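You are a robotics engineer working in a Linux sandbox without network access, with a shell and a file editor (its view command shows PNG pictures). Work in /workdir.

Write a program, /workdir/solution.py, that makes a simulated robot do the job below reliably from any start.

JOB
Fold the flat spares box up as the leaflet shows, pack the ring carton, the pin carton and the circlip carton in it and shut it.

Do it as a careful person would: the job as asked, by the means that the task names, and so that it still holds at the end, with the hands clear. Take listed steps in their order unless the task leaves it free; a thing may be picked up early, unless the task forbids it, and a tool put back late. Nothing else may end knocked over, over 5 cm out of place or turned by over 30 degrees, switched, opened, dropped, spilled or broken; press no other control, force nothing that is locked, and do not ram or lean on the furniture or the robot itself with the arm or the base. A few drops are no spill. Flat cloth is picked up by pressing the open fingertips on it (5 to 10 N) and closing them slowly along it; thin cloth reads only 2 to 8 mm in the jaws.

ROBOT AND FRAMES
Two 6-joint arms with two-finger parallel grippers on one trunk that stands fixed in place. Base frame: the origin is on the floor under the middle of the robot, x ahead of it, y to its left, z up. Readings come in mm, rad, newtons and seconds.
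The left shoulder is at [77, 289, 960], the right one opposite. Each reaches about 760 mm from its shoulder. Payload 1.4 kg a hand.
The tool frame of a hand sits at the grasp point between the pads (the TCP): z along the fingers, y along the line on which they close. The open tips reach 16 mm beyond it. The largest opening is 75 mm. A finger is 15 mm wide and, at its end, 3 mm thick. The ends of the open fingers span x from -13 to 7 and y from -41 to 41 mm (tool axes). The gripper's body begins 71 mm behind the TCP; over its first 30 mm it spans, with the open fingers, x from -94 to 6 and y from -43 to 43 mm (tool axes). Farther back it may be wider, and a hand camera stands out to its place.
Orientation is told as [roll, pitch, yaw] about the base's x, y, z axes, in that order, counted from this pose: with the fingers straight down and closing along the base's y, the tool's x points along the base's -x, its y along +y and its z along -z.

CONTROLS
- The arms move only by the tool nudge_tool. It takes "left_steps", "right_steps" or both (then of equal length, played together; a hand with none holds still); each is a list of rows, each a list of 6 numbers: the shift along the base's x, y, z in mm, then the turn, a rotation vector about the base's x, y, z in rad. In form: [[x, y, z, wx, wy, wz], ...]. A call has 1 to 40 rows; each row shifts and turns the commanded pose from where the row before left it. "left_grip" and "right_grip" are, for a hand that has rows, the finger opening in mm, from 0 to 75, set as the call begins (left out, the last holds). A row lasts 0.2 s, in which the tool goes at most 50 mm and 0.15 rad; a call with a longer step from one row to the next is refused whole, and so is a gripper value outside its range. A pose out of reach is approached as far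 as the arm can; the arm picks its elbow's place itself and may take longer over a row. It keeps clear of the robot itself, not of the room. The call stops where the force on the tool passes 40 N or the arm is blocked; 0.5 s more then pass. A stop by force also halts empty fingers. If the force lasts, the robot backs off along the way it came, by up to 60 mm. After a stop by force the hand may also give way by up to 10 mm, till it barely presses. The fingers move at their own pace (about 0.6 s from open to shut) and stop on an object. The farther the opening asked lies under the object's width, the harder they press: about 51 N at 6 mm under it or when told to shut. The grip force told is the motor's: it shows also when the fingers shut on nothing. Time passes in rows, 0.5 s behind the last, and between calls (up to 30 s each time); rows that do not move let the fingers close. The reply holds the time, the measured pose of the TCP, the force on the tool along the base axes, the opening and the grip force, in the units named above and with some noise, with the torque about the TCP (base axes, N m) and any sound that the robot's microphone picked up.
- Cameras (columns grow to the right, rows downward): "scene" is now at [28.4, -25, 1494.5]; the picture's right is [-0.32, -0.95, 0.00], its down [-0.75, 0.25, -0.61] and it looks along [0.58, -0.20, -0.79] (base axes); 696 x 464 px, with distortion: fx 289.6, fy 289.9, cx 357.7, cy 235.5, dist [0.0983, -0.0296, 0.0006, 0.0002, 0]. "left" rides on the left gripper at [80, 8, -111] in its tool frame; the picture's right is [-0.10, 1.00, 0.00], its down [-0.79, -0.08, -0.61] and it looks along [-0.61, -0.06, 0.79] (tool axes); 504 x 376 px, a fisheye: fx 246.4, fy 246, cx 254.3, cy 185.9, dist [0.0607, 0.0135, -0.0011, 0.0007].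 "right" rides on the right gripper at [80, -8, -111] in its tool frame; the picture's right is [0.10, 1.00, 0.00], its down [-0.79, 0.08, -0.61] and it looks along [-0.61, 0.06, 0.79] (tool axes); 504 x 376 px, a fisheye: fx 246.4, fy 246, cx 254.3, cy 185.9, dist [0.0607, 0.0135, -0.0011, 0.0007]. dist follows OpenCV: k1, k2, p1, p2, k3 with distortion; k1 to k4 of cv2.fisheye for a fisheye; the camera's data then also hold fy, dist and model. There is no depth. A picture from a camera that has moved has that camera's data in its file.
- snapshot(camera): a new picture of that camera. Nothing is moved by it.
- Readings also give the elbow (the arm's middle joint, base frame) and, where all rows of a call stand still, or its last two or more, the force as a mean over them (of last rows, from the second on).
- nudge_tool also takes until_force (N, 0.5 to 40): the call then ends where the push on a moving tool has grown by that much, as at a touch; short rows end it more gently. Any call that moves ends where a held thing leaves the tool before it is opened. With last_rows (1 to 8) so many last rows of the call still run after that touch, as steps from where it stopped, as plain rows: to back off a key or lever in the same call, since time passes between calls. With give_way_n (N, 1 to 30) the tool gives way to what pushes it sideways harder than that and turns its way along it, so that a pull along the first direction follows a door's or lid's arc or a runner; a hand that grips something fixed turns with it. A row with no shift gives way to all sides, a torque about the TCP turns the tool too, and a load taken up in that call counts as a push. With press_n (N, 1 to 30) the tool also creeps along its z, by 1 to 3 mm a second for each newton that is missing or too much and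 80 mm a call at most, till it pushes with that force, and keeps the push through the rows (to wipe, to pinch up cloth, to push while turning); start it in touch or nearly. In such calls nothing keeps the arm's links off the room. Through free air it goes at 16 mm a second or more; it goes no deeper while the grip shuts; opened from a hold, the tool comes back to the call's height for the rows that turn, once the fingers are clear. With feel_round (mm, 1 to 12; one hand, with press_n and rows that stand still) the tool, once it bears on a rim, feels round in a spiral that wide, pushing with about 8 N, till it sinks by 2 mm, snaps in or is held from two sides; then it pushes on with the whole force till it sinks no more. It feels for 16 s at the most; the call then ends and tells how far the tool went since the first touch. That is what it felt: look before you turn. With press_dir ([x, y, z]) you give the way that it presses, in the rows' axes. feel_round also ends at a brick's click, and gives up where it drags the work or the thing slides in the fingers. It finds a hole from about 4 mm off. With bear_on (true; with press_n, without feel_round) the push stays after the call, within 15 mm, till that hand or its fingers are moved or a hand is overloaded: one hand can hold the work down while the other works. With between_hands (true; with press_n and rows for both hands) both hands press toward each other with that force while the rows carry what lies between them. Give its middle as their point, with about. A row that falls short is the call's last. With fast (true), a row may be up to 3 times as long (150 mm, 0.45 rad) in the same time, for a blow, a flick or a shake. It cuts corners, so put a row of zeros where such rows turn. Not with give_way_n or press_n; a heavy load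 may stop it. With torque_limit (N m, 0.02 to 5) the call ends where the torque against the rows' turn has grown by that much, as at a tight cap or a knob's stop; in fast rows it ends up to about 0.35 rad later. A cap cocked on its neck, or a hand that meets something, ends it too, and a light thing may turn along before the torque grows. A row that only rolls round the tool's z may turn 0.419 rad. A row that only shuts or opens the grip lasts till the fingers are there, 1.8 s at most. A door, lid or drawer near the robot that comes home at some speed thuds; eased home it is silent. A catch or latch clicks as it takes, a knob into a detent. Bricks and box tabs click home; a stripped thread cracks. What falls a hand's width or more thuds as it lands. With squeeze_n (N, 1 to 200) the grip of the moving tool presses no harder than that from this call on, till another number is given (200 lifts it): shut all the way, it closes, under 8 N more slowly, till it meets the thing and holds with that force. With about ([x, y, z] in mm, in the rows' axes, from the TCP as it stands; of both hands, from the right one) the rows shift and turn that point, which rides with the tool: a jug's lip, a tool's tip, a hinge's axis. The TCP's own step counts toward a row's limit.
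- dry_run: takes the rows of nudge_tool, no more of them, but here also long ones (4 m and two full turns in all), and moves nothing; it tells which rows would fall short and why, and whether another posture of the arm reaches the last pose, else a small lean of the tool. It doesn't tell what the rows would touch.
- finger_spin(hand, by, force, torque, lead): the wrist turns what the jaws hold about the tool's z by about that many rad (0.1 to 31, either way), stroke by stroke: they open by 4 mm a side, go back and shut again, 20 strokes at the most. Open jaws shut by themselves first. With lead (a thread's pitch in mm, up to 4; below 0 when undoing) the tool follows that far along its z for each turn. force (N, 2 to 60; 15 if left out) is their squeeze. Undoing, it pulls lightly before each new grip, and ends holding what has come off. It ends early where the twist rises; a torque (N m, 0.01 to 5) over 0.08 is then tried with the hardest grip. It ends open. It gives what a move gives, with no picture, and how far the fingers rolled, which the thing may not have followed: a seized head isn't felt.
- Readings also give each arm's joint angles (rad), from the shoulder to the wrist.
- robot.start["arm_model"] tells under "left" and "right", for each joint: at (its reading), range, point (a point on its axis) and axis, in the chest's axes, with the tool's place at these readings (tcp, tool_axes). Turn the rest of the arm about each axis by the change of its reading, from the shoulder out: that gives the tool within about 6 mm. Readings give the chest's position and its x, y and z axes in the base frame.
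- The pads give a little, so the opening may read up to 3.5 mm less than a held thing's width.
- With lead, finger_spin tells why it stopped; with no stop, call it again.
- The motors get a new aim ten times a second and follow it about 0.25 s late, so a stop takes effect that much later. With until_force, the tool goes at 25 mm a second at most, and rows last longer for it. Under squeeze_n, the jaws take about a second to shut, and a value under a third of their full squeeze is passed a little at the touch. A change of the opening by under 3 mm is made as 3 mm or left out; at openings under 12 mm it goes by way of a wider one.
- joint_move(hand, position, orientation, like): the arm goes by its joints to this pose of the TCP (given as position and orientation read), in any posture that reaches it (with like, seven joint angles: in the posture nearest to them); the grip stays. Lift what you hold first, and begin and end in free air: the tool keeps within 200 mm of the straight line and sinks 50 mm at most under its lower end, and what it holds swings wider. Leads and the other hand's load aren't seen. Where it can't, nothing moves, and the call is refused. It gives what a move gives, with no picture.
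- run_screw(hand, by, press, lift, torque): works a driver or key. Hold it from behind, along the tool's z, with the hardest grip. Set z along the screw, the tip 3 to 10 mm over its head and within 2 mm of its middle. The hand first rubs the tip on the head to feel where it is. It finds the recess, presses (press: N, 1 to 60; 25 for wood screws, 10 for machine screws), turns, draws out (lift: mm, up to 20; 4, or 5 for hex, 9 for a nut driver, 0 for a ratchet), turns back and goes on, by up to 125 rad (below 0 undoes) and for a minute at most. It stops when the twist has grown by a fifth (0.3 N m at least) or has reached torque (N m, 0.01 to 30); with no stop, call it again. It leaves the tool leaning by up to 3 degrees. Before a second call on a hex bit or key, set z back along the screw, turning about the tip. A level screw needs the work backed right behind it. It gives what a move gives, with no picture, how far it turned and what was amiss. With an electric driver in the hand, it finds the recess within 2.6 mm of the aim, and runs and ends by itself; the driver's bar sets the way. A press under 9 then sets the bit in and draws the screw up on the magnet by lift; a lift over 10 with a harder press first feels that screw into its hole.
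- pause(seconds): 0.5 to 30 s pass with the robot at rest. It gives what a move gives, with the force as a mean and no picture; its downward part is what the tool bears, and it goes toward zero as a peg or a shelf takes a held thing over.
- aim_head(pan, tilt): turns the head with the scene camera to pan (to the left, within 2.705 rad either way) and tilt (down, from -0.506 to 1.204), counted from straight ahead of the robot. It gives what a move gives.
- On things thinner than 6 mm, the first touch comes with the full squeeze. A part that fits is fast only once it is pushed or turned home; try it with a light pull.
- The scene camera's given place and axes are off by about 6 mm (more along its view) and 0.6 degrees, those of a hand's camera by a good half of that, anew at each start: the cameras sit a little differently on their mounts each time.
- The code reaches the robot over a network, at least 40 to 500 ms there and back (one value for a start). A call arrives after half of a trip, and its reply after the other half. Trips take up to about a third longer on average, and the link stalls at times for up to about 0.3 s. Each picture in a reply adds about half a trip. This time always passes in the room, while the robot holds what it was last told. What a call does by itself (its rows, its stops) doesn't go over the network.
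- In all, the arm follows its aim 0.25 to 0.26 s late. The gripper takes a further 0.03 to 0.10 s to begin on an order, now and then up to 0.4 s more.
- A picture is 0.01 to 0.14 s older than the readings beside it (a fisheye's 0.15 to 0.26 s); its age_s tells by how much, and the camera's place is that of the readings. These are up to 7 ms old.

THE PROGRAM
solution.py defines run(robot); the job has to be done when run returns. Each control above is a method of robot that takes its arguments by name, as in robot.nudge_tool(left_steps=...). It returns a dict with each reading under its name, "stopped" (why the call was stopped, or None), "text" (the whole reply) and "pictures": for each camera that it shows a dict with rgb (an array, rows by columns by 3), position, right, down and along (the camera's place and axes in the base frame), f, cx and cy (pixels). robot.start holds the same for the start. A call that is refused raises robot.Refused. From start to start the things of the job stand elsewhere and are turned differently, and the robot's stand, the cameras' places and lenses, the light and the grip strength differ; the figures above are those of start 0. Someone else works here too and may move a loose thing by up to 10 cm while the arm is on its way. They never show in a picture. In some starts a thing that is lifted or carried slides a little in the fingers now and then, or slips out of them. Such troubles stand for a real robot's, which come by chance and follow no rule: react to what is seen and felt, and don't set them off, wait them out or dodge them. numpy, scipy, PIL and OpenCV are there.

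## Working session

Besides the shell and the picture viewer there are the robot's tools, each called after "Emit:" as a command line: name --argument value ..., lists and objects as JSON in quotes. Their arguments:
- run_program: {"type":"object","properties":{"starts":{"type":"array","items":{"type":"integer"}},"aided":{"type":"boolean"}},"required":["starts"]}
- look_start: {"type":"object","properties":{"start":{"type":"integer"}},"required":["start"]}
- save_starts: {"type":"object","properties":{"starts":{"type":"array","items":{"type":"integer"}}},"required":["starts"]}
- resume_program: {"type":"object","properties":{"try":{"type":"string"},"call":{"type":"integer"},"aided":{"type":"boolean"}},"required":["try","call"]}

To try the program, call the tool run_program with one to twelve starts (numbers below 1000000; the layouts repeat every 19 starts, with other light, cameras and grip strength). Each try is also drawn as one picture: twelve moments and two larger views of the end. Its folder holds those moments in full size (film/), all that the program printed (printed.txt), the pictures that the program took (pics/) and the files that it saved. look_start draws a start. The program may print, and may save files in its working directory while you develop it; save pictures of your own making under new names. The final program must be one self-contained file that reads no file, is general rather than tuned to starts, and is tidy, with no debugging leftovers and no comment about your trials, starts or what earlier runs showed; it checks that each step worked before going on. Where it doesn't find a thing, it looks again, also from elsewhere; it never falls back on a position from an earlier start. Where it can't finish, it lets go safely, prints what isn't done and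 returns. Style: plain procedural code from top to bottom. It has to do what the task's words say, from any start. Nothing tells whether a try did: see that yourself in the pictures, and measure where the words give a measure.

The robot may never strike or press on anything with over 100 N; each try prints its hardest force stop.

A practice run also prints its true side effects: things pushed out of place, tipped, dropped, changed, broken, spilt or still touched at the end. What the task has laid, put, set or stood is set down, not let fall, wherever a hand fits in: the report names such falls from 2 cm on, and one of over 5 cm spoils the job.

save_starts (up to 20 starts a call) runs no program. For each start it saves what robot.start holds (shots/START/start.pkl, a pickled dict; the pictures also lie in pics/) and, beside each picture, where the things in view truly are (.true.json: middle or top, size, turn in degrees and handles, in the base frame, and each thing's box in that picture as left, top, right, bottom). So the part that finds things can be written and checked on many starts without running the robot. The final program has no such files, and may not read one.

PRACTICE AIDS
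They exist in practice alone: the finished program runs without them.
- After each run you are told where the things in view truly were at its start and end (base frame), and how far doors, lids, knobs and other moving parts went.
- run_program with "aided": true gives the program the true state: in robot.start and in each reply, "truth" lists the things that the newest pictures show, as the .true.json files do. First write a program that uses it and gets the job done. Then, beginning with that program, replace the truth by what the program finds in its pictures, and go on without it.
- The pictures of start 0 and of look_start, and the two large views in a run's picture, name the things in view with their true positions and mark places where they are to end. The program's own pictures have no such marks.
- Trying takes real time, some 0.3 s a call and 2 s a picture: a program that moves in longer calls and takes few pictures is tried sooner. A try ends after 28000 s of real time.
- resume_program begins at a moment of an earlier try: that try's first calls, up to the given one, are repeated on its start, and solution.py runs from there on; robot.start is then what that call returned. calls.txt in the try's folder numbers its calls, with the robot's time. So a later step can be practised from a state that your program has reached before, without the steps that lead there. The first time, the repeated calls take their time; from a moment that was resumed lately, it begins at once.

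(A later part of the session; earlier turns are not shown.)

```bash
cd /workdir; sed -n 36,227p src/b_state.py; cat src/i_pry.py; sed -n 1,30p src/i_fold.py
```

```text
        tool = told_tool(start, hand)
        camera = told_pose(start["pictures"][hand])
        q = solve_joints(hand, *tool)[0]
        job.arms[hand] = SimpleNamespace(
            q=q, aim=q.copy(), way=np.zeros(6), opening=start[hand + "_grip_width"], lost=0.001,
            mount=(local(tool, camera[0]), tool[1].T @ camera[1]), lag_scale=np.ones(6), holds=None,
            hold_aim=None, gripping=False, load=None)
    return job


def box_pose(x):
    return x[:3].copy(), spin(2, x[5]) @ spin(1, x[4]) @ spin(0, x[3])


def in_box(job, point):
    return place(box_pose(job.x), point)


def box_heading(job, way):
    """Base-frame heading of a level direction of the box frame."""
    return job.x[5] + heading_of(way)


def table_height(job):
    return job.x[2] - HALF_CARD


def present_panels(job):
    return panel_poses(box_pose(job.x), job.x[FOLDS])


def folded(job, angles):
    """The panels' poses with some creases at other angles."""
    return panel_poses(box_pose(job.x), [angles.get(p.name, now) for p, now in zip(PANELS[1:], job.x[FOLDS])])


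def fold(job, name):
    return job.x[FOLDS][INDEX[name] - 1]


def expect(job, name, angle, spread):
    """Tells the filter that a crease has been moved."""
    i = FOLDS.start + INDEX[name] - 1
    job.x[i] = angle
    job.cov[i, :] = job.cov[:, i] = 0
    job.cov[i, i] = spread ** 2


def expect_curl(job, angle, spread):
    """Tells the filter the angle between the front and the inner wall, which the rim's two creases share."""
    share = np.interp(angle, [0, 60 * DEG, np.pi], [0, 52 * DEG, 78 * DEG])
    expect(job, "rim", share, spread)
    expect(job, "inner", angle - share, 4 * DEG)


def crease_spreads(job):
    return np.sqrt(np.diag(job.cov)[FOLDS])


def doubt(job, creases, spread):
    """Tells the filter that creases (panel indices) may have given, but for those that the tabs have locked."""
    i = [FOLDS.start + k - 1 for k in creases if not (job.locked and PANELS[k].name in LOCKED_PANELS)]
    job.cov[i, i] += spread ** 2


def loosen(job, shift=0.0, folds=0.0):
    """Tells the filter that the box may have slid and its bent creases may have crept."""
    job.cov[STAND, STAND] += (shift * np.array([1, 1, 1 / 120])) ** 2
    doubt(job, 1 + np.flatnonzero(np.abs(job.x[FOLDS]) > 3 * DEG), folds)


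def twin(job):
    """A copy of the job whose filter may be changed freely."""
    return SimpleNamespace(**{**vars(job), "x": job.x.copy(), "cov": job.cov.copy()})


def joint_terms(hand, q, way):
    """What each joint's error is made of: a constant, a wandering rest, runout, sag and play."""
    load = gravity_load(hand, q)
    one = np.ones_like(load)
    return np.stack([one, one, np.sin(q - HOME_JOINTS), np.cos(q - HOME_JOINTS) - 1,
                     load - [0, 7, 5, 0.4, 0, 0], way * one, np.tanh(load / 0.05)], -2)


def arm_errors(job, hand):
    values = job.x[ARM[hand]].reshape(-1, 6)
    return values[:JOINT_TERMS], values[JOINT_TERMS], values[JOINT_TERMS + 1]


def true_chain(job, hand, q, way):
    joints, foot, _ = arm_errors(job, hand)
    position, rot, points, axes = chain(hand, q + (joint_terms(hand, q, way) * joints).sum(-2))
    lean = (ARM_BASE[hand] + foot[:3], turn(foot[3:]))
    return (place(lean, position - ARM_BASE[hand]), lean[1] @ rot,
            place(lean, points - ARM_BASE[hand]), axes @ lean[1].T)


def joint_lag(job, hand, q):
    """How far each joint stays behind its aim through friction."""
    return (JOINT_LAG + LAG_PER_LOAD * np.abs(gravity_load(hand, q))) * job.arms[hand].lag_scale


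def joint_strain(job, hand):
    """The torque (N m) with which each joint pushes, beyond what friction explains."""
    arm = job.arms[hand]
    lag = 1.2 * joint_lag(job, hand, arm.q)
    return JOINT_STIFFNESS * (arm.aim - arm.q - np.clip(arm.aim - arm.q, -lag, lag))


def tool_pose(job, hand):
    arm = job.arms[hand]
    return true_chain(job, hand, arm.q - JOINT_FLEX * joint_strain(job, hand), arm.way)[:2]


def tip_place(job, hand, tip=TIP):
    return place(tool_pose(job, hand), tip)


def motor_joints(job, hand, position, rot):
    """The joint readings at which the true hand has these poses, and their room to the joints' ends."""
    joints, foot, _ = arm_errors(job, hand)
    lean = (ARM_BASE[hand] + foot[:3], turn(foot[3:]))
    true, room = solve_joints(hand, local(lean, position) + ARM_BASE[hand], lean[1].T @ rot)
    q = true - joints[0]
    q = true - (joint_terms(hand, q, 0.0) * joints).sum(-2)
    bend = q[..., 2] - np.arctan2(FOREARM[2], FOREARM[0])
    spare_reach = (UPPER_ARM + np.linalg.norm(FOREARM)) * (np.cos(0.1) - np.cos(bend / 2))
    slack = np.min([np.minimum(q - JOINT_LOW, JOINT_HIGH - q).min(-1), bend - 0.2, spare_reach / 100], 0)
    return q, np.where(room < -0.1, room, slack)


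def camera_mount(job, hand):
    mount, error = job.arms[hand].mount, arm_errors(job, hand)[2]
    return mount[0] + error[:3], turn(error[3:]) @ mount[1]


def camera_state(job, name, picture):
    """The camera's true pose, and how a change of the filter's state shifts and turns it."""
    told = told_pose(picture)
    slope = np.zeros((6, len(job.x)))
    if name == "scene":
        error = job.x[HEAD]
        slope[:, HEAD] = np.kron(np.eye(2), told[1])
        return (place(told, error[:3]), told[1] @ turn(error[3:])), slope
    arm = job.arms[name]
    rot = told[1] @ arm.mount[1].T
    q = solve_joints(name, told[0] - rot @ arm.mount[0], rot)[0]
    position, rot, points, axes = true_chain(job, name, q, arm.way)
    mount = camera_mount(job, name)
    eye = place((position, rot), mount[0])
    twist = twist_matrix(points, axes, eye)
    foot = np.hstack([np.eye(6)[:, :3], twist_matrix(ARM_BASE[name], np.eye(3), eye)])
    slope[:, ARM[name]] = np.hstack([twist * term for term in joint_terms(name, q, arm.way)]
                                    + [foot, np.kron(np.eye(2), rot)])
    return (eye, rot @ mount[1]), slope


def absorb(job, slope, prior, change, posterior):
    """Takes into the filter what a fit found out about the quantities slope @ state."""
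    gain = np.linalg.solve(prior, slope @ job.cov).T
    job.x = job.x + gain @ change
    job.cov = job.cov - gain @ (prior - posterior) @ gain.T
    job.cov = (job.cov + job.cov.T) / 2


def take_reply(job, reply):
    job.reply = reply
    job.clicks += sum(line.count("click") for line in reply["text"].splitlines() if line.startswith("heard"))
    for hand in HANDS:
        arm = job.arms[hand]
        q = solve_joints(hand, *told_tool(reply, hand))[0]
        keep = np.exp(-np.linalg.norm(q - arm.q) ** 1.5 / 0.8)
        i = np.arange(6, 12) + ARM[hand].start
        job.x[i] *= keep
        job.cov[i, :] *= keep
        job.cov[:, i] *= keep
        job.cov[i, i] += (1 - keep ** 2) * ARM_SPREAD[6:12] ** 2
        arm.q, arm.opening = q, reply[hand + "_grip_width"]


def arm_shapes(job, hand):
    """Point clouds whose hulls cover the hand and the arm's links."""
    arm = job.arms[hand]
    position, rot, points, axes = true_chain(job, hand, arm.q, arm.way)
    ball = unit(grid_points([-1, 0, 1], [-1, 0, 1], [-1, 0, 1]))
    links = [np.concatenate([a + (b - a) * s + ball * radius for s in np.linspace(0, 1, 4)])
             for a, b, radius in ((points[0] - [0, 0, 60], points[1], 60), (points[1], points[2], 58),
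                                  (points[2], points[3], 62), (points[3], points[4], 62),
                                  (points[4], points[4] + 80 * axes[4], 38))]
    return [place((position, rot), part) for part in hand_parts(arm.opening)] + links


# ---------------------------------------------------------------- prying a flat edge off the table

PRY_FORCE, PRY_GAP = 22.0, 6.5


def pry_rots(job, move, level, tilts):
    """Rotations of a hand that tilts about the crease, from the one at which both fingertips are down."""
    return turn(np.outer(tilts, box_pose(job.x)[1] @ PANELS[INDEX[move.crease]].axis)) @ level


def pry_tips(job, move, rot, opening):
    """The fingertip that stands on the blank, and the one beyond its edge."""
    out = np.sign(rot[:, 1] @ box_pose(job.x)[1] @ PANELS[INDEX[move.crease]].way) * EY * opening / 2
    return lowest_point(rot) * [1, 0, 1] - out, lowest_point(rot) * [1, 0, 1] + out


def bearing_down(rots, point, shares):
    """Forces and moments with which shares of the prying force bear down at a point of the tool."""
    forces = np.outer(shares, -PRY_FORCE * EZ)
    return np.hstack([forces, np.cross(rots @ (point - TIP), forces)])


def plan_pry(job, move):
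    best, way, stages = NO_PLAN, PANELS[INDEX[move.crease]].way, [present_panels(job)] * 4
    for lean, twist, k in grid_points(np.arange(-40, 41, 8), [90, 270], range(len(move.spots))):
        rot = tool_choices(box_heading(job, -way) + 4 * DEG * np.sign(lean), [0], [lean], [twist], False)[0]
        spot, inner = move.spots[int(k)], pry_tips(job, move, rot, WIDE)[0]
        rots = np.array([pry_rots(job, move, rot, [-0.04, -0.04, top / 2, top]) for top in move.tops])
        pivot = in_box(job, [*spot, HALF_CARD] + (PRY_GAP - WIDE) * way)
        pushes = np.array([bearing_down(some, inner, [0, 1, 1, 1]) for some in rots])
        for hand in HANDS:
            rated = path_costs(job, hand, pivot + np.outer([25, 0, 0, 0], EZ) - rots @ inner, rots, WIDE, stages, pushes,
                               [move.panel])
            totals = (rated.costs + 2 * (move.tops[0] - move.tops[rated.keep]) + 3.4 * (lean != 0) + 3 * (1 + rot[2, 2])
                      + 0.3 * (k > 0) + retry_cost(job, hand, spot, rot))
            if totals.min(initial=99) < best.total:
                best = SimpleNamespace(hand=hand, total=totals.min(), rot=rot, at=spot,
                                       top=move.tops[rated.keep[totals.argmin()]])
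    return best


def pry_edge(job, move, plan):
    """With one fingertip pressed on the blank, takes an edge with the other and tilts the hand."""
    hand, arm, width = plan.hand, job.arms[plan.hand], lever(move.crease, plan.at)
    if arm.holds is not None:
        stand_off(job, hand)
    park(job, OTHER[hand])
    inner, outer = pry_tips(job, move, plan.rot, WIDE)
    rot = pry_rots(job, move, plan.rot, [-HALF_CARD * 2 / WIDE])[0]
    foot = [*plan.at, -HALF_CARD] + PRY_GAP * PANELS[INDEX[move.crease]].way
    travel(job, hand, at_tip(in_box(job, foot) + 20 * EZ, rot, outer), WIDE)
    glance(job, hand)
    through(job, hand, in_box(job, foot) + np.outer([14, 9, 5, 2, 0, 0, 0, 0, 0, 0], EZ), rot, outer,
            bearing_down(rot, (inner + outer) / 2, [0, 0, 0, 0, 0.05, 0.15, 0.3, 0.5, 0.75, 1]), rest=1)
    DEVSHOW(job, move, plan, 'press')
    level, pivot = tool_pose(job, hand)[1], tip_place(job, hand, inner)
    through(job, hand, [pivot] * 2, level, inner, bearing_down(level, 0.85 * inner + 0.15 * outer, [1, 1]))
    arm.gripping = True
    send(job, {hand: arm.aim[None]}, {hand: width + 2}, rest=9, squeeze_n=move.squeeze)
    DEVSHOW(job, move, plan, 'shut')
    tilts = 1.04 * plan.top * np.clip(np.arange(-1, 22) / (plan.top / 0.09 + 1), 0, 1)
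    span = max(arm.opening - width, 0)
    openings = span * np.cos(tilts) + np.sqrt(width ** 2 - (span * np.sin(tilts)) ** 2)
    rots = pry_rots(job, move, level, tilts)
    points = [pivot + rot @ (inner - pry_tips(job, move, plan.rot, opening)[0]) for rot, opening in zip(rots, openings)]
    follow(job, {hand: (points - rots @ inner, rots)}, {hand: width + 1}, surge=60, squeeze_n=move.squeeze + 1,
           pushes={hand: bearing_down(rots, inner, np.full(len(rots), 1.1))})
    DEVSHOW(job, move, plan, '%.0f' % (plan.top / DEG))
    send(job, {hand: np.linspace(arm.aim, arm.q, 5)[1:]}, {hand: WIDE}, squeeze_n=200)
    stand_off(job, hand, 40)
    expect(job, move.crease, 0.5 * plan.top, 14 * DEG)
    loosen(job, 3)
    glance(job, hand)


# ---------------------------------------------------------------- bending creases

CREASE_MOMENT = 0.92  # N mm for each mm of crease, while it yields
KEPT_SHARE = 0.58     # of the angle at which a crease is held for some seconds


def crease_moment(name):
    panel = PANELS[INDEX[name]]
    on_crease = panel.corners[np.abs((panel.corners - panel.point[:2]) @ panel.way[:2]) < 0.1]
    return CREASE_MOMENT * np.linalg.norm(on_crease[0] - on_crease[-1])


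def lever(name, spot):
    """Distance on the flat blank from a crease to a spot."""
    panel = PANELS[INDEX[name]]
    return (spot - panel.point[:2]) @ panel.way[:2]


def crease_angle(poses, k):
    panel = PANELS[k]
    way = poses[panel.parent][1].T @ poses[k][1] @ panel.way
    return np.arctan2(way[2], way @ panel.way)


def push_along(job, plan, track, stride, most, stray):
    """Pushes a panel along a track, a stride (mm) at a time, and harder (by most N at most) while the finger trails.

    The track has points of the plan's tip, the forces there and the panel's normals. It ends where the finger
    is more than stray off the track. Returns the index reached and the last force.
    """
```

```bash
cd /workdir; cat dev/trace.py; grep -v '^$' runs/097_start71/out.txt | sed -n '/--- raise_front/,$p' | cut -c1-190 | head -70
```

```text
"""trace.py RUN FIRST LAST HAND: the lowest points of both fingers in the box frame after each call"""
exec(open('/workdir/dev/offline.py').read())
log,V=views_of(sys.argv[1]); a,b,hand=int(sys.argv[2]),int(sys.argv[3]),sys.argv[4]
def state_at(c):
    later=[v for v in V if v.call>c]; return later[0].job if later else V[-1].job
for c,name,kw,r in log:
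    if not a<=c<=b or name=='snapshot': continue
    job=state_at(c); B=box_pose(job.x); q=solve_joints(hand,*told_tool(r,hand))[0]
    p,R=true_chain(job,hand,q,0.)[:2]; w=r[hand+'_grip_width']; s=''
    for side in (1,-1):
        pts=local(B,place((p,R),claw_points(w,[side]))); s+=' %s'%pts[pts[:,2].argmin()]
        if w<5: break
    t={SHORT[TRUE_NAMES.index(x['name'][16:])]:round(x['now']) for x in r.get('truth',[]) or [] if x['name'][16:] in TRUE_NAMES and abs(x.get('now',0))>1.5}
    t={k:v for k,v in t.items() if len(sys.argv)<6 or k in sys.argv[5].split(',')}
    print(c,len(kw.get(hand+'_steps',[])),s,'w%.0f'%w,'F',(B[1].T@r[hand+'_wrist_force']).round(),t,'z0 %.1f'%job.x[2],(r['stopped'] or '')[:20])
--- raise_front at call 263, clock 558
 263 >> pry inner: r 0.0/0.4 at [ -15. -171.] z [   0.   -0. -100.] hold [0, 0] [ -0.  -0. 100.] var 0.0 0s
 267 r 90/101 box 349 42 y14 (-1 +1 -0)
      press[w74.6 g0 z27 I104,3.2 O178,0.4 t0] shut[w72.5 g5 z25 I104,3.0 O177,0.3 t0] 30[w59.3 g9 z24 I110,3.4 O161,33.0 t16]  278 r 86/94 94/97 113/115 box 350 40 y14 (-4 +1 +0) rim 2/15MI
 278 >> lift inner: r 0.3/1.8 at [ -15. -171.] z [ 46.   5. -89.] hold [64. 20.] [  1. -45. -89.] var 0.0 1s
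 283 r 62/81 box 350 40 y14 (-4 +2 +0) rim 2/14 in 9/3
       pushed 100% 3.1 N  s- 75 fe- 83 s+ 74 fe+ 83 fr 70 rim 14 in 22
 300 r 69/86 42/61 58/72 box 350 40 y14 (-3 +1 +1) fe- 77 fe+ 76/73 fr 36 rim 5/12 in 12/1
--- lock_front at call 300, clock 637
 300 >> roll inner: r 0.1/1.7 at 12 z [   0.   -0. -100.] hold [ 0. 40.] [-19. -57. -80.] var 0.0 1s
 305 r 54/67 box 350 41 y14 (-4 +0 +1) rim 5/12 in 12/1
       pushed 96% 7.2 N  fe- 123 fe+ 124 fr 98 rim 37 in 33
 340 !! the inner wall was not caught  s- 79 fe- 80 s+ 78 fe+ 80 fr 56 rim 19 in 67
 348 A 197/198 box 348 44 y14 (-2 +0 +0) fe- 80/105MISS rim 19/59MISS in 67/30MISS
 348 >> roll inner: r 0.1/1.7 at 0 z [   0.   -0. -100.] hold [ 0. 40.] [-10. -67. -74.] var 0.5 1s
 354 r 76/123 62/98 106/108 box 348 44 y14 (-3 +1 +0) s- 79/92MISS fe- 80/105MISS rim 19/59MISS in 67/31MISS
       pushed 91% 6.2 N  s- 81 fe- 112 s+ 82 fe+ 114 fr 93 rim 22 in 72
 372 !! the inner wall was not caught  s- 75 fe- 80 s+ 75 fe+ 79 fr 60 rim 9 in 26
 380 A 179/182 box 346 47 y14 (-2 +1 +0) fe- 78/105MISS rim 9/32MISS in 28/6MISS
 380 >> roll inner: r 1.0/2.8 at 12 z [ 26.  -0. -97.] hold [-32.  40.] [ -9. -30. -95.] var 1.0 1s
 386 r 56/80 68/97 100/107 box 346 47 y14 (-2 +1 +0) s- 75/87 fe- 78/105MISS be- 78/72 fr 56 rim 9/30MISS in 28/7MISS
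       pushed 100% 5.1 N  s- 78 fe- 98 s+ 78 fe+ 98 fr 92 rim 15 in 73
 414 !! the inner wall was not caught  fe- 80 fe+ 80 fr 56 rim 11 in 66
 422 A 196/198 box 345 46 y13 (-2 +1 +0) fe- 80/104MISS be- 78/72 rim 11/56MISS in 66/25MISS
 422 >> roll inner: r 0.2/2.1 at -12 z [   0.   -0. -100.] hold [ 0. 40.] [ -9. -67. -74.] var 1.5 1s
 428 r 79/129 34/66 109/112 box 346 45 y13 (-3 +1 +0) s- 79/92MISS fe- 80/104MISS be- 78/71 rim 11/56MISS in 66/27MISS
       pushed 100% 5.6 N  fe- 107 fe+ 109 fr 93 rim 15 in 76
   [438] stopped in row 4 (right hand): the force on the tool passed its limit at 40 N (the readings are from after the stop); the commanded pose is now the measured one
 438 !! the right hand was stopped at the box  s- 86 fe- 90 s+ 86 fe+ 90 fr 90 rim 29 in 120
 446 A 196/198 box 348 38 y13 (-2 +1 +1) fe- 80/104MISS be- 78/71 s+ 78 rim 13/59MISS in 68/27MISS
 446 >> roll inner: r 0.9/2.9 at 0 z [-13.  -0. -99.] hold [ 0. 40.] [-10. -67. -74.] var 2.0 1s
 452 r 76/143 64/99 105/109 box 348 38 y13 (-2 +2 +1) s- 79/91MISS fe- 80/105MISS fe+ 80 fr 56/53 rim 13/58MISS in 68/28MISS
       pushed 98% 5.9 N  fe- 107 fe+ 109 fr 93 in 77
 470 !! the inner wall was not caught  s- 75 fe- 82 s+ 74 fe+ 81 fr 66 in 73
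 478 A 193/197 box 343 47 y13 (-3 +0 +1) fe- 78/107MISS rim 13/58MISS in 68/28MISS
 478 >> roll inner: r 1.1/3.4 at 12 z [ 13.  -0. -99.] hold [ 0. 40.] [ -9. -67. -74.] var 2.5 1s
 484 r 64/104 33/70 111/120 box 343 46 y13 (-3 +1 +1) s- 75/90MISS fe- 78/107MISS fe+ 77 fr 56/53 rim 13/57MISS in 68/29MISS
       pushed 83% 6.1 N  s- 78 fe- 114 s+ 78 fe+ 116 fr 95
 502 !! the inner wall was not caught  fe- 80 s+ 75 fe+ 79 fr 59 rim 7 in 33
 510 A 160/160 box 339 50 y13 (-2 +1 +1) fe- 78/104MISS rim 7/38MISS in 33/6MISS
 510 !! the inner wall's tabs have not clicked home 
Traceback (most recent call last):
  File "solution.py", line 3191, in run
  File "solution.py", line 2477, in lock_front
<run_path>.Failed: the inner wall's tabs have not clicked home
--- fail at call 510, clock 1127
```

```bash
cd /workdir; for d in runs/09[0-7]_*; do echo "$(basename $d): $(grep -v '^$' $d/out.txt | sed -n '/--- raise_front/,/--- square/p' | grep -E 'pry inner|lift inner|roll inner|pushed|caught|press\[' | sed -E 's/.*>> (pry|lift|roll) inner.* at (\[[^]]*\]|-?[0-9]+) z.*/\1@\2/; s/.*pushed ([0-9]+%) ([0-9.]+) N.*(fr [0-9]+.*)/[\2N \3]/; s/.*press\[.*\) (.*)/(\1)/; s/.*caught.*/NOTCAUGHT/' | tr '\n' ' ' | sed 's/  */ /g' | cut -c1-230)"; done
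```

```text
090_start39: pry@[ -15. -171.] (rim 4) pry@[ -15. -171.] press[w74.8 g0 z26 I104,2.2 O179,-0.1 t4] shut[w72.8 g5 z26 I105,2.2 O178,0.3 t4] 22[w61.2 g9 z20 I108,1.9 O165,24.3 t19] 275 l 84/86 47/48 60/65 box 444 197 y-8 (-7 -4 -0) lift@[ -15. -
090_start41: pry@[ -15. -171.] (rim 8) lift@[ 0. -171.] [2.9N fr 67 rim 19 in 7] roll@-12 [6.7N fr 98 rim 52 in 13] roll@0 [2.0N fr 89] NOTCAUGHT 
090_start43: pry@[ 0. -171.] (rim 0/9) lift@[ -15. -171.] pushed 44% 4.3 N pry@[ 0. -171.] (rim 5/22MISS in 5/-1) lift@[ -15. -171.] [2.8N fr 69 rim 16 in 14] roll@12 [8.1N fr 98 rim 47 in 24] 
090_start45: pry@[ -15. -171.] (rim 9) lift@[ 0. -171.] [2.7N fr 64 rim 23 in 9] roll@-12 [7.7N fr 98 rim 53 in 14] 
090_start46: pry@[ -15. -171.] (rim 10/14) lift@[ -15. -171.] [2.8N fr 65 rim 24 in 10] roll@-12 [7.6N fr 100 rim 49 in 15] 
090_start47: pry@[ 15. -171.] (rim 5/9) lift@[ 0. -171.] [2.6N fr 65 rim 16 in 11] roll@0 [7.6N fr 99 rim 48 in 16] 
090_start48: pry@[ -15. -171.] (s+ 78/58MISS) pry@[ -15. -171.] (s+ 78/60MISS rim 3) lift@[ 0. -171.] [2.6N fr 69 rim 12 in 7] roll@0 pushed 2% 0.8 N 
090_start51: pry@[ -15. -171.] press[w74.7 g0 z26 I106,2.6 O181,0.3 t0] shut[w72.8 g5 z25 I107,1.9 O180,0.0 t0] 30[w52.6 g0 z22 I110,2.5 O156,27.5 t0] 280 l 66/70 50/52 79/86 box 403 125 y-24 (+1 +8 +1) pry@[ 0. -171.] press[w74.4 g0 z27 I104,
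090_start52: pry@[ -15. -171.] (rim 9/12) lift@[ 15. -171.] [2.9N fr 68 rim 21 in 11] roll@12 [7.4N fr 98 rim 50 in 17] 
090_start56: pry@[ -15. -171.] (rim 5 in -1) lift@[ -15. -171.] [6.7N fr 46 rim 23 in 10] lift@[ -15. -171.] [2.7N fr 75 rim 17 in 5] roll@12 roll@12 [8.2N fr 98 rim 55 in 13] 
091_start39: pry@[ -15. -171.] (rim 10) lift@[ -15. -171.] [2.4N fr 64 rim 22 in 7] roll@-12 [5.8N fr 98 rim 52 in 12] roll@-12 [6.1N fr 92 rim 67 in 13] roll@0 [5.0N fr 35] roll@12 [5.5N fr 3 rim 10 in 29] NOTCAUGHT 
091_start51: pry@[ -15. -171.] (fe+ -44/122MISS be+ -44/114MISS) pry@[ 0. -171.] (fe+ -44/122MISS be+ -44/114MISS rim 3) pry@[ 0. -171.] (fe+ -44/122MISS be+ -44/114MISS) lift@[ -15. -171.] [7.4N fr 18 rim 42 in 14] lift@[ 15. -171.] [2.6N fr 
092_start39: 
093_start41: 
094_start45: 
095_start38: pry@[ -15. -171.] press[w74.7 g0 z24 I103,1.2 O178,-1.7 t-0] shut[w65.7 g7 z25 I108,1.6 O174,-1.0 t0] 22[w52.7 g0 z19 I111,0.9 O161,19.7 t0] 297 l 81/85 43/45 81/82 box 445 143 y6 (-6 +5 +1) pry@[ -15. -171.] press[w74.4 g0 z24 I1
095_start40: pry@[ -15. -171.] press[w74.4 g0 z27 I102,2.8 O177,0.4 t0] shut[w71.9 g11 z25 I102,2.9 O174,0.3 t0] 22[w50.2 g0 z25 I105,5.2 O152,23.0 t0] 249 r 91/95 109/110 139/150 box 389 108 y15 (+7 -5 -1) pry@[ -15. -171.] press[w75.0 g0 z26
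095_start42: pry@[ -15. -171.] (fe- 75/81 rim 3/6) lift@[ 0. -171.] [2.6N fr 66 rim 14 in 8] roll@0 [8.6N fr 98 rim 53 in 13] 
095_start44: pry@[ -15. -171.] press[w74.7 g0 z27 I99,2.2 O174,-1.2 t0] shut[w70.3 g7 z28 I101,1.7 O171,-1.3 t0] 22[w50.7 g0 z19 I105,2.2 O152,20.0 t1] 240 l 78/85 51/56 50/55 box 423 110 y1 (-1 -4 -1) pry@[ -15. -171.] press[w74.4 g0 z27 I100
095_start48: pry@[ -15. -171.] (rim 10/13) lift@[ 0. -171.] [3.0N fr 66 rim 25 in 9] roll@0 [6.9N fr 99 rim 52 in 12] 
095_start49: pry@[ -15. -171.] press[w74.8 g0 z23 I104,0.0 O179,-3.4 t0] shut[w67.6 g5 z26 I108,1.0 O176,-2.2 t0] 22[w59.2 g6 z15 I111,1.8 O167,22.7 t16] 261 l 73/76 45/48 63/65 box 413 128 y14 (-5 +2 +1) pry@[ -15. -171.] (rim 4) lift@[ 0. -1
095_start50: pry@[ 15. -171.] (rim 10) lift@[ 0. -171.] [2.7N fr 66 rim 24 in 11] roll@0 [7.4N fr 98 rim 52 in 15] 
095_start53: pry@[ -15. -171.] press[w74.2 g0 z28 I103,3.2 O178,0.9 t0] shut[w72.6 g7 z27 I104,3.1 O176,0.6 t0] 22[w50.6 g0 z26 I106,5.1 O154,22.9 t0] 243 r 91/98 102/104 136/138 box 363 84 y14 (-0 +2 +1) lift@[ -15. -171.] pushed 44% 4.2 N pr
095_start54: pry@[ -15. -171.] press[w74.8 g0 z27 I104,2.3 O179,-0.1 t0] shut[w72.8 g6 z26 I106,2.1 O179,0.2 t0] 30[w52.2 g0 z17 I107,0.5 O153,24.9 t0] 262 l 77/78 28/30 78/79 box 385 191 y-8 (-8 -3 -1) pry@[ -15. -171.] (rim 10) lift@[ 0. -17
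095_start56: pry@[ -15. -171.] (rim 3) pry@[ -15. -171.] press[w74.6 g0 z26 I102,-0.2 O176,-3.2 t3] shut[w66.7 g6 z27 I102,-0.1 O169,-3.2 t3] 22[w64.2 g8 z21 I104,1.8 O164,24.8 t20] 287 l 87/91 44/46 44/45 box 372 135 y22 (-5 -3 -0) lift@[ 0. 
096_start42: 
097_start58: pry@[ -15. -171.] (rim 5) lift@[ 15. -171.] [3.6N fr 71 rim 15 in 6] roll@12 [6.6N fr 101 rim 49 in 12] 
097_start60: pry@[ -15. -171.] (rim 3/7) lift@[ 0. -171.] [2.7N fr 68 rim 12 in 8] roll@-12 [7.1N fr 98 rim 53 in 12] 
097_start62: pry@[ 15. -171.] (rim 6) lift@[ 15. -171.] [2.2N fr 65 rim 18 in 8] roll@12 [8.5N fr 101 rim 52 in 13] 
097_start64: pry@[ -15. -171.] (rim 5) lift@[ 0. -171.] [2.4N fr 64 rim 18 in 9] roll@0 [6.4N fr 101 rim 50 in 12] 
097_start65: pry@[ -15. -171.] (rim 9/13) lift@[ -15. -171.] [2.7N fr 65 rim 22 in 11] roll@-12 [8.7N fr 97 rim 52 in 18] 
097_start66: pry@[ -15. -171.] (rim 3) pry@[ -15. -171.] press[w74.9 g0 z27 I105,1.1 O179,-1.0 t3] shut[w69.8 g5 z26 I109,0.9 O178,-0.8 t3] 22[w64.4 g9 z27 I108,3.1 O168,26.7 t20] 253 r 84/90 138/145 168/169 box 396 83 y-9 (-5 +3 +1) lift@[ -1
097_start67: pry@[ -15. -171.] (rim 3/6) lift@[ 15. -171.] [2.4N fr 68 rim 13 in 8] roll@0 [8.3N fr 99 rim 52 in 13] 
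097_start70: pry@[ 15. -171.] (fe+ 77/87 rim 4) lift@[ 15. -171.] [2.5N fr 68 rim 14 in 8] roll@0 [5.6N fr 104 rim 48 in 12] 
097_start71: pry@[ -15. -171.] (rim 2/15MISS in 9/3) lift@[ -15. -171.] [3.1N fr 70 rim 14 in 22] roll@12 [7.2N fr 98 rim 37 in 33] NOTCAUGHT roll@0 [6.2N fr 93 rim 22 in 72] NOTCAUGHT roll@12 [5.1N fr 92 rim 15 in 73] NOTCAUGHT roll@-12 [5.6N
097_start74: pry@[ -15. -171.] (fe+ 79/71 rim 3) pry@[ -15. -171.] (fe+ 79/71) lift@[ 0. -171.] [3.2N fr 69 rim 15 in 8] roll@0 [5.7N fr 102 rim 49 in 12] 
```

```bash
cd /workdir; python3 dev/trace.py 097_start71 267 342 right fr,rim,in | cut -c1-150
```

```text
268 11  [ -16.2 -105.6   -1. ] [ -16.9 -182.7   -3.8] w75 F [ 1.  1. 27.] {} z0 745.8 
269 2  [ -17.4 -106.7   -1.7] [ -18.1 -183.7   -4. ] w75 F [ 1.  2. 26.] {} z0 745.8 
270 10  [ -17.1 -107.5   -1.4] [ -17.8 -182.4   -3.7] w72 F [ 1.  1. 25.] {} z0 745.8 
271 23  [ -15.8 -104.9   -2.2] [ -16.3 -158.6   28.4] w59 F [-0. -2. 24.] {'in': 27, 'rim': 16} z0 745.8 
272 4  [ -16.1 -106.6    1.1] [ -15.6 -172.1   41.7] w75 F [2. 0. 4.] {'in': 9, 'rim': 2} z0 745.8 
273 2  [ -15.7 -107.8    1.8] [ -15.1 -173.4   42.9] w75 F [-2. -2.  1.] {'in': 9, 'rim': 2} z0 745.8 
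274 3  [ -15.7 -107.8    1.9] [ -15.1 -173.4   43. ] w75 F [-2. -2. -0.] {'in': 9, 'rim': 2} z0 745.8 
275 4  [-25.1 -80.2  44.5] [ -25.3 -146.3   84.8] w75 F [-4. -3. -1.] {'rim': 2, 'in': 9} z0 745.8 
279 16  [-118.1 -364.8  279.4] [-158.9 -430.5  279.4] w75 F [ 4. -3.  3.] {'in': 9, 'rim': 2} z0 745.8 
280 0  [-120.  -367.   278.9] [-160.4 -433.   278.7] w75 F [ 5. -2.  3.] {'rim': 2} z0 745.8 
281 0  [-120.1 -367.   278.7] [-160.5 -433.   278.5] w75 F [ 5. -1.  4.] {'rim': 2} z0 745.8 
282 16  [ -12.8 -102.9   38.9] [ -21.2 -179.5   31.5] w75 F [ 2. -1.  4.] {'in': 9, 'rim': 2} z0 745.8 
284 4  [-10.6 -98.7   7.4] [ -17.9 -175.3   -1.2] w75 F [ 0. -0.  4.] {'in': 9, 'rim': 2} z0 745.7 
285 8  [ -9.2 -95.9   6.3] [ -17.2 -172.6   -1.1] w75 F [-5. -6.  3.] {'in': 9, 'rim': 3} z0 745.7 
286 4  [ -9.2 -91.3  22.9] [ -16.7 -167.9   14.5] w75 F [-2. -6. -4.] {'in': 16, 'rim': 8, 'fr': 3} z0 745.7 
287 4  [ -9.9 -85.8  36.8] [ -17.  -162.3   27.7] w75 F [-1. -6. -4.] {'in': 19, 'rim': 11, 'fr': 8} z0 745.7 
288 4  [-10.1 -77.8  49.7] [ -17.  -154.3   40.2] w75 F [-0. -5. -4.] {'in': 24, 'rim': 15, 'fr': 13} z0 745.7 
289 4  [-10.4 -68.8  61. ] [ -17.2 -145.4   51.7] w75 F [ 0. -4. -4.] {'in': 25, 'rim': 16, 'fr': 21} z0 745.7 
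290 4  [-10.  -59.1  70.8] [ -17.2 -135.7   62.1] w75 F [ 0. -4. -4.] {'in': 25, 'rim': 16, 'fr': 30} z0 745.7 
291 4  [-10.5 -48.1  79.7] [ -17.6 -124.7   70.9] w75 F [ 0. -4. -4.] {'in': 24, 'rim': 16, 'fr': 39} z0 745.7 
292 4  [-10.3 -39.3  83.7] [ -18.  -116.    76.2] w75 F [-5. -7.  1.] {'in': 22, 'rim': 14, 'fr': 47} z0 745.7 
293 4  [-10.1 -29.4  86.9] [ -17.9 -106.1   80.1] w75 F [-5. -8.  1.] {'in': 22, 'rim': 14, 'fr': 53} z0 745.7 
294 4  [-10.8 -17.4  91.1] [-18.1 -94.1  83.6] w75 F [-6. -8.  2.] {'in': 22, 'rim': 14, 'fr': 62} z0 745.7 
295 4  [-11.1  -6.1  94.2] [-18.3 -82.7  85.5] w75 F [-5. -7.  2.] {'in': 22, 'rim': 14, 'fr': 70} z0 745.7 
296 0  [-10.9  -5.7  94.5] [-18.3 -82.2  85.8] w75 F [-6. -7.  2.] {'in': 22, 'rim': 14, 'fr': 71} z0 745.7 
297 6  [ -2.1 -71.2 107.5] [  -9.8 -147.6   98.2] w75 F [-1.  0. -4.] {'in': 12, 'rim': 5, 'fr': 36} z0 745.7 
301 0  [ -9.2 -71.4 105.3] [ -17.7 -147.8   96.8] w75 F [-1. -0. -4.] {'in': 12, 'rim': 5, 'fr': 36} z0 745.6 
302 0  [ -8.6 -71.2 106.1] [ -17.  -147.7   97.5] w75 F [-1. -0. -3.] {'in': 12, 'rim': 5, 'fr': 36} z0 745.6 
303 0  [ -8.2 -71.1 106.4] [ -16.6 -147.6   97.8] w75 F [-1.  1. -3.] {'in': 12, 'rim': 5, 'fr': 36} z0 745.6 
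304 9  [  16.1 -154.5   71.4] [  15.6 -223.    71.3] w66 F [-9. -1. -0.] {'in': 12, 'rim': 5, 'fr': 36} z0 745.6 
306 4  [  12.7 -142.8   54. ] [  12.7 -211.1   54.8] w66 F [-7. -5.  2.] {'in': 12, 'rim': 5, 'fr': 38} z0 745.6 
307 4  [  13.2 -127.9   68.4] [  13.2 -196.4   68.1] w66 F [-1. -1. -3.] {'in': 13, 'rim': 6, 'fr': 49} z0 745.6 
308 4  [   6.4 -114.5   76.6] [   6.6 -183.    76.8] w66 F [-1. -2. -3.] {'in': 14, 'rim': 7, 'fr': 56} z0 745.6 
309 4  [  16.6 -102.7   80.7] [  16.7 -171.2   80. ] w66 F [-9. -4. -0.] {'in': 15, 'rim': 8, 'fr': 63} z0 745.6 
310 4  [ 16.4 -86.4  83.4] [  16.5 -154.9   83.9] w66 F [-9. -5. -0.] {'in': 16, 'rim': 9, 'fr': 71} z0 745.6 
311 4  [ 16.  -73.   84.5] [  16.  -141.5   84.5] w66 F [-9. -5. -1.] {'in': 17, 'rim': 10, 'fr': 78} z0 745.6 
312 4  [ 16.  -60.1  83.7] [  16.  -128.4   83.4] w66 F [-10.  -6.  -0.] {'in': 17, 'rim': 10, 'fr': 88} z0 745.6 
313 4  [ 16.4 -45.5  78.5] [  16.5 -113.8   78.4] w66 F [-7. -6.  2.] {'in': 21, 'rim': 14, 'fr': 95} z0 745.6 
314 4  [ 16.6 -35.3  70.4] [  16.8 -103.6   70.3] w66 F [-8. -6.  5.] {'in': 27, 'rim': 24, 'fr': 97} z0 745.6 
315 4  [ 16.1 -31.3  63.2] [ 16.2 -99.6  63. ] w66 F [-0. -4. 11.] {'rim': 31, 'in': 31, 'fr': 98} z0 745.6 
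316 4  [ 16.2 -30.7  60.9] [ 16.3 -99.   60.7] w66 F [-4. -5. 12.] {'rim': 32, 'in': 32, 'fr': 98} z0 745.6 
317 4  [ 16.2 -30.9  60. ] [ 16.2 -99.2  59.8] w66 F [-2. -3. 11.] {'rim': 34, 'in': 33, 'fr': 98} z0 745.6 
318 4  [ 16.2 -29.9  58.9] [ 16.3 -98.2  58.5] w66 F [ 0. -4. 12.] {'rim': 36, 'in': 33, 'fr': 98} z0 745.6 
319 4  [ 16.  -29.6  58.1] [ 16.2 -97.9  57.6] w66 F [ 2. -2. 12.] {'rim': 36, 'in': 33, 'fr': 98} z0 745.6 
320 4  [ 15.9 -29.7  57.8] [ 16.1 -98.   57.4] w66 F [ 2. -2. 13.] {'rim': 37, 'in': 33, 'fr': 98} z0 745.6 
321 4  [  6.3 -41.3  71.1] [   6.3 -109.8   70.9] w66 F [6. 4. 0.] {'in': 25, 'rim': 29, 'fr': 94} z0 745.6 
322 0  [ 17.1 -41.4  71.2] [  17.1 -109.9   71.1] w66 F [5. 2. 0.] {'in': 25, 'rim': 29, 'fr': 94} z0 745.6 
323 3  [  5.5 -34.2  60.3] [   5.8 -102.7   60.1] w66 F [-1. -2. 11.] {'rim': 35, 'in': 36, 'fr': 94} z0 745.6 
324 3  [ 17.6 -37.3  54.6] [  17.6 -106.    53.1] w66 F [-1.  2. 20.] {'rim': 32, 'in': 47, 'fr': 94} z0 745.6 
325 0  [ 17.8 -37.8  48.2] [  17.9 -106.5   46.5] w66 F [-1.  2. 17.] {'rim': 34, 'in': 59, 'fr': 93} z0 745.6 
326 0  [ 17.6 -38.7  45.6] [  17.6 -107.1   43.9] w66 F [-0.  3. 15.] {'rim': 34, 'in': 64, 'fr': 92} z0 745.6 
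327 0  [ 17.5 -39.5  43.2] [  17.5 -108.    41.7] w66 F [ 0.  2. 14.] {'rim': 34, 'in': 70, 'fr': 91} z0 745.6 
328 5  [ 18.2 -38.3  60.9] [  18.3 -106.8   61.1] w66 F [-1. -0. -2.] {'rim': 27, 'in': 54, 'fr': 89} z0 745.6 
329 0  [ 18.1 -38.6  61.7] [  18.1 -107.1   61.9] w66 F [-2. -1. -2.] {'rim': 26, 'in': 53, 'fr': 89} z0 745.6 
330 3  [ 16.3 -35.9  43.8] [  16.2 -104.2   43.3] w66 F [ 2. -2.  9.] {'rim': 34, 'in': 72, 'fr': 91} z0 745.6 
331 3  [  6.6 -39.6  38. ] [   7.1 -108.1   38.5] w66 F [ 2.  2. 12.] {'rim': 31, 'in': 86, 'fr': 91} z0 745.6 
332 5  [ 17.3 -46.2  30.8] [  17.5 -114.9   28.6] w66 F [ 2.  3. 20.] {'rim': 32, 'fr': 91, 'in': 98} z0 745.6 
333 5  [ 17.9 -45.7  22.2] [  18.2 -114.7   20.9] w66 F [-1.  3. 14.] {'rim': 36, 'fr': 91, 'in': 105} z0 745.6 
334 9  [  6.3 -35.5  -0.2] [  6.6 -77.5  -1.7] w40 F [-9. -3.  5.] {'fr': 87, 'in': 101, 'rim': 30} z0 745.6 
335 8  [  6.2 -37.2   1.4] [  6.5 -78.8   0.1] w39 F [ 4.  5. -6.] {'fr': 87, 'in': 103, 'rim': 28} z0 745.6 
336 8  [  6.  -38.    1.3] [  6.4 -78.9   0. ] w38 F [ 3.  5. -5.] {'fr': 87, 'in': 109, 'rim': 23} z0 745.6 
337 8  [  5.8 -38.7   1.3] [  6.2 -78.9   0. ] w38 F [ 5.  7. -5.] {'fr': 87, 'in': 113, 'rim': 19} z0 745.6 
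338 8  [  5.8 -39.    1.3] [  6.2 -78.9   0. ] w37 F [ 6.  7. -5.] {'fr': 87, 'in': 114, 'rim': 18} z0 745.6 
339 8  [  5.8 -39.4   1.3] [  6.2 -79.1   0. ] w37 F [ 8.  8. -5.] {'fr': 87, 'in': 114, 'rim': 18} z0 745.6 
340 3  [ 14.1 -36.1   3.2] [  14.3 -113.5    4.3] w75 F [ 9.  4. -2.] {'fr': 56, 'rim': 19, 'in': 67} z0 745.6 
341 6  [ 15.2 -37.7  77.5] [  15.9 -115.1   79. ] w75 F [-0.  1. -3.] {'in': 67, 'rim': 19, 'fr': 56} z0 745.6 
342 0  [ 13.  -38.9  78.3] [  13.6 -116.3   80.1] w75 F [-2.  0. -4.] {'in': 67, 'rim': 19, 'fr': 56} z0 745.6 
```

```bash
cd /workdir; grep -n -A4 'roll inner' runs/097_start70/out.txt runs/097_start66/out.txt | cut -c1-200; cat src/e_motion.py
```

```text
runs/097_start70/out.txt:70: 294 >> roll inner: r 0.0/1.2 at 0 z [   0.   -0. -100.] hold [-32.  40.] [ 18. -26. -95.] var 0.0 1s
runs/097_start70/out.txt-71- 299 r 64/80 box 414 59 y-32 (+3 +4 +1) s- 69/76 fe+ 78/87
runs/097_start70/out.txt-72-       pushed 98% 5.6 N  fe- 139 s+ 68 fe+ 139 fr 104 rim 48 in 12
runs/097_start70/out.txt-73- 340 r 73/77 box 413 59 y-32 (+3 +4 +1) s- 89 fe- 90 s+ 89 fe+ 90 fr 90 rim 78 in 101
runs/097_start70/out.txt-74-   [343] heard: click, click
--
runs/097_start66/out.txt:68: 276 >> roll inner: r 0.0/0.8 at 0 z [   0.   -0. -100.] hold [ 0. 20.] [0. 0. 0.] var 0.0 1s
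runs/097_start66/out.txt-69- 278 r 57/61 box 396 83 y-9 (-6 +4 +1)
runs/097_start66/out.txt-70-       pushed 97% 8.4 N  fe- 131 s+ 71 fe+ 131 fr 100 rim 50 in 13
runs/097_start66/out.txt-71-   [303] stopped in row 5 (right hand): the force on the tool passed its limit at 40 N (the readings are from after the stop); the commanded pose is now the measured one
runs/097_start66/out.txt-72- 303 !! the right hand was stopped at the box  s- 89 fe- 90 s+ 89 fe+ 90 fr 89 rim 92 in 68
--
runs/097_start66/out.txt:74: 311 >> roll inner: r 0.1/1.0 at 0 z [   0.   -0. -100.] hold [ 0. 40.] [ 24. -63. -74.] var 0.5 1s
runs/097_start66/out.txt-75- 317 r 67/110 69/90 91/101 box 393 65 y-9 (-4 +4 +1) fe- 79 s+ 76 fe+ 79/110MISS fr 57
runs/097_start66/out.txt-76-       pushed 95% 6.4 N  s- 82 fe- 122 s+ 82 fe+ 121 fr 93 in 36
runs/097_start66/out.txt-77- 338 r 64/69 box 393 65 y-8 (-4 +4 +0) s- 88 fe- 90 s+ 88 fe+ 90 fr 90 rim 73/78 in 106/101
runs/097_start66/out.txt-78-   [343] heard: click, click
# ---------------------------------------------------------------- moving

ROW_SHIFT, ROW_TURN = 46.0, 0.14
MOST_LEAD = 84.0  # how far the motors' aim may lie beyond the hand before the arm counts as blocked


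def lead_size(leads):
    """A lead counts for more if it is upward."""
    return np.linalg.norm(leads + 20 * EZ, axis=-1)


def lead_joints(job, hand, path):
    """Aims that make the joints follow path in spite of their friction, and the way each last went."""
    arm = job.arms[hand]
    lag = joint_lag(job, hand, path)
    play = arm_errors(job, hand)[0][5]
    before, way = arm.q + play * arm.way - JOINT_FLEX * joint_strain(job, hand), arm.way.copy()
    aims = []
    for q, dead in zip(path, lag):
        way = np.clip(way + (q - before) / 0.0015, -1, 1)
        aims.append(q + way * (dead - play))
        before = q
    return np.array(aims), way


def rows_for(hand, aims):
    """Splits each step between aims so that no row is too long. Returns the number of rows for each step."""
    position, rot = chain(hand, aims)[:2]
    shift = np.linalg.norm(np.diff(position, axis=0), axis=1)
    angle = np.linalg.norm(turn_between(rot[:-1], rot[1:]), axis=1)
    return np.maximum(np.ceil(np.maximum(shift / ROW_SHIFT, angle / ROW_TURN) * 1.04), 1).astype(int)


def send(job, aims, grips=None, rest=0, **options):
    """Plays joint aims (the same number for each hand named). Returns why it stopped early, or None."""
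    aims = {hand: np.vstack([job.arms[hand].aim, a, np.repeat(a[-1:], rest, 0)]) for hand, a in aims.items()}
    parts = np.max([rows_for(hand, a) for hand, a in aims.items()], 0)
    times = np.r_[0, np.concatenate([k + np.arange(1, n + 1) / n for k, n in enumerate(parts)])]
    for first in range(0, len(times) - 1, 40):
        call = dict(options)
        for hand in aims:
            some = between(aims[hand], times[first:first + 41])
            position, rot = chain(hand, some)[:2]
            rows = np.hstack([np.diff(position, axis=0), turn_between(rot[:-1], rot[1:])])
            call[hand + "_steps"] = rows.round(6).tolist()
            if first == 0 and grips and grips.get(hand) is not None:
                call[hand + "_grip"] = float(grips[hand])
            job.arms[hand].aim = some[-1]
        reply = job.robot.nudge_tool(**call)
        take_reply(job, reply)
        if reply["stopped"] or "out of reach" in reply["text"]:
            for hand in aims:
                job.arms[hand].aim, job.arms[hand].lost = job.arms[hand].q.copy(), 0.03
            return reply["stopped"] or "out of reach"
    return None


def within_lead(hand, q, aims, offsets, most=MOST_LEAD):
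    """The aims with as much of the offsets as keeps them near enough to the joints q."""
    shares = np.linspace(1, 0, 26)[:, None, None]
    sizes = lead_size(chain(hand, aims + shares * offsets)[0] - chain(hand, q)[0])
    return aims + shares[np.argmax((sizes < most) | (shares[..., 0] == 0), 0), 0] * offsets


def follow(job, paths, grips=None, rest=0, free=False, pushes=None, beside=None, surge=0, **options):
    """Moves true hands through poses, one for each row. With free, nothing touches them at the end.

    Till the last rows, the pushes may take a lead that is greater by surge.
    """
    aims, ways, starts = dict(beside or {}), {}, {}
    for hand, (positions, rots) in paths.items():
        q, room = motor_joints(job, hand, positions, rots)
        if room.min() < -0.03:
            raise Failed(f"the {hand} hand cannot reach where it is needed")
        aims[hand], ways[hand] = lead_joints(job, hand, q)
        if pushes and hand in pushes:
            most = MOST_LEAD + surge * np.clip(np.arange(len(q))[::-1] / 3, 0, 1)
            aims[hand] = within_lead(hand, q, aims[hand], push_offset(hand, q, pushes[hand]), most)
        aims[hand] = np.clip(aims[hand], JOINT_LOW + 0.005, JOINT_HIGH - 0.005)
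        starts[hand] = np.vstack([job.arms[hand].q, q])
    stopped = send(job, aims, grips, rest, **options)
    for hand in paths:
        job.arms[hand].way = ways[hand]
        if free and not stopped:
            learn_lag(job, hand, starts[hand])
    return stopped


def learn_lag(job, hand, path):
    """After a free move, corrects the aim that the robot is thought to hold, by where the joints came to rest."""
    arm = job.arms[hand]
    went = np.array([(path[-1] - path[k]) * arm.way for k in range(max(len(path) - 4, 0), len(path) - 1)]).max(0)
    clear = went > 0.006 + 2 * (arm.lost > 0.01) * JOINT_LAG
    lag = joint_lag(job, hand, arm.q)
    miss = (arm.aim - arm.q - arm.way * lag) * clear
    gain = arm.lost ** 2 / (arm.lost ** 2 + 0.003 ** 2)
    arm.aim = arm.aim - gain * miss
    arm.lag_scale = np.clip(arm.lag_scale + 0.08 * (1 - gain) * miss * arm.way / lag, 0.6, 1.6)
    arm.lost = np.hypot(np.sqrt(1 - gain * clear) * arm.lost, 0.0005)


def push_offset(hand, q, pushes):
    """How far beyond q the joints have to be aimed for the fingertips to press with these forces (N).

    Three more columns, if there are any, give a moment (N mm).
    """
    pushes = np.asarray(pushes, float)[..., None, :]
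    position, rot, points, axes = chain(hand, q)
    torques = (np.cross(axes, (position + rot @ TIP)[..., None, :] - points) * pushes[..., :3]).sum(-1)
    if pushes.shape[-1] > 3:
        torques = torques + (axes * pushes[..., 3:]).sum(-1)
    return torques / 1000 * (1 / JOINT_STIFFNESS + JOINT_FLEX)


def line(start, end, step=25.0, tip=TIP, rows=None):
    """Poses from start (left out) to end that move the point tip along a straight line."""
    a, b = place(start, tip), place(end, tip)
    rotvec = turn_between(start[1], end[1])
    rows = rows or int(max(np.linalg.norm(b - a) / step, np.linalg.norm(rotvec) / min(step / 220, 0.11))) + 1
    share = np.arange(1, rows + 1)[:, None] / rows
    rots = turn(share * rotvec) @ start[1]
    return a + share * (b - a) - rots @ tip, rots


def at_tip(point, rot, tip=TIP):
    return np.asarray(point, float) - rot @ tip, rot


def joined(*paths):
    return np.concatenate([p[0] for p in paths]), np.concatenate([p[1] for p in paths])


def settle(job, hand, pose, tip=TIP, within=1.2, tries=4):
    """Corrects a free hand till the point tip is where pose puts it."""
    for _ in range(tries):
        if np.linalg.norm(tip_place(job, hand, tip) - place(pose, tip)) < within:
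            break
        follow(job, {hand: line(tool_pose(job, hand), pose, tip=tip, rows=1)}, free=True)


def slide(job, hand, pose, step=25.0, grip=None, tip=TIP, free=True, **options):
    return follow(job, {hand: line(tool_pose(job, hand), pose, step, tip)}, {hand: grip}, free=free, **options)


def through(job, hand, points, rot, tip, forces=None, brace=None, **options):
    """Takes the tool's point tip through points, one for each row, while the holding hand bears the forces brace."""
    points = np.asarray(points, float)
    path = (points - rot @ tip, np.broadcast_to(rot, (len(points), 3, 3)))
    helper, beside = job.arms[OTHER[hand]], {}
    if brace is not None and helper.holds is not None:
        offsets = push_offset(OTHER[hand], helper.q, np.asarray(brace) * [-0.6, -0.6, 0])
        beside[OTHER[hand]] = within_lead(OTHER[hand], helper.q, helper.hold_aim, offsets, MOST_LEAD + 15)
    if follow(job, {hand: path}, pushes=None if forces is None else {hand: np.asarray(forces)}, beside=beside, **options):
        raise Failed(f"the {hand} hand was stopped at the box")


def wait(job, seconds):
    take_reply(job, job.robot.pause(seconds=seconds))


def shut_jaws(job, hand, squeeze):
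    """Grips with a squeeze (N). Returns the opening."""
    arm = job.arms[hand]
    arm.gripping = True
    send(job, {hand: arm.aim[None]}, {hand: 0}, rest=8, squeeze_n=squeeze)
    return arm.opening


def open_jaws(job, hand, opening):
    arm = job.arms[hand]
    for _ in range(3):
        send(job, {hand: arm.aim[None]}, {hand: opening}, rest=2, squeeze_n=200)
        if arm.opening > opening - 6:
            arm.gripping, arm.load = False, None
            return
    raise Failed(f"the {hand} hand does not open")


def tool_choices(toward, tilts, leans, twists, sift=True):
    """Rotations whose fingertips tilt toward a heading and lean across it (degrees)."""
    tilt, lean, twist = grid_points(tilts, leans, twists).T * DEG
    rots = spin(2, toward) @ spin(1, -tilt) @ spin(0, lean) @ spin(2, twist) @ DOWN
    return rots[rots[:, 2, 2] < -0.62] if sift else rots


def hand_rotation(heading, lean, lean_heading=None):
    """The fingers' tips lean toward lean_heading; upright, the camera looks toward heading."""
    lean_heading = heading if lean_heading is None else lean_heading
    return spin(2, lean_heading) @ spin(1, -np.asarray(lean)) @ spin(2, heading - np.asarray(lean_heading)) @ DOWN


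def bearing(hand, point):
    return heading_of(point[:2] - ARM_BASE[hand][:2])


def park_pose(hand):
    side = np.sign(ARM_BASE[hand][1])
    return np.array([310.0, side * 380, 1040.0]), hand_rotation(side * 0.3, 0.33)
```

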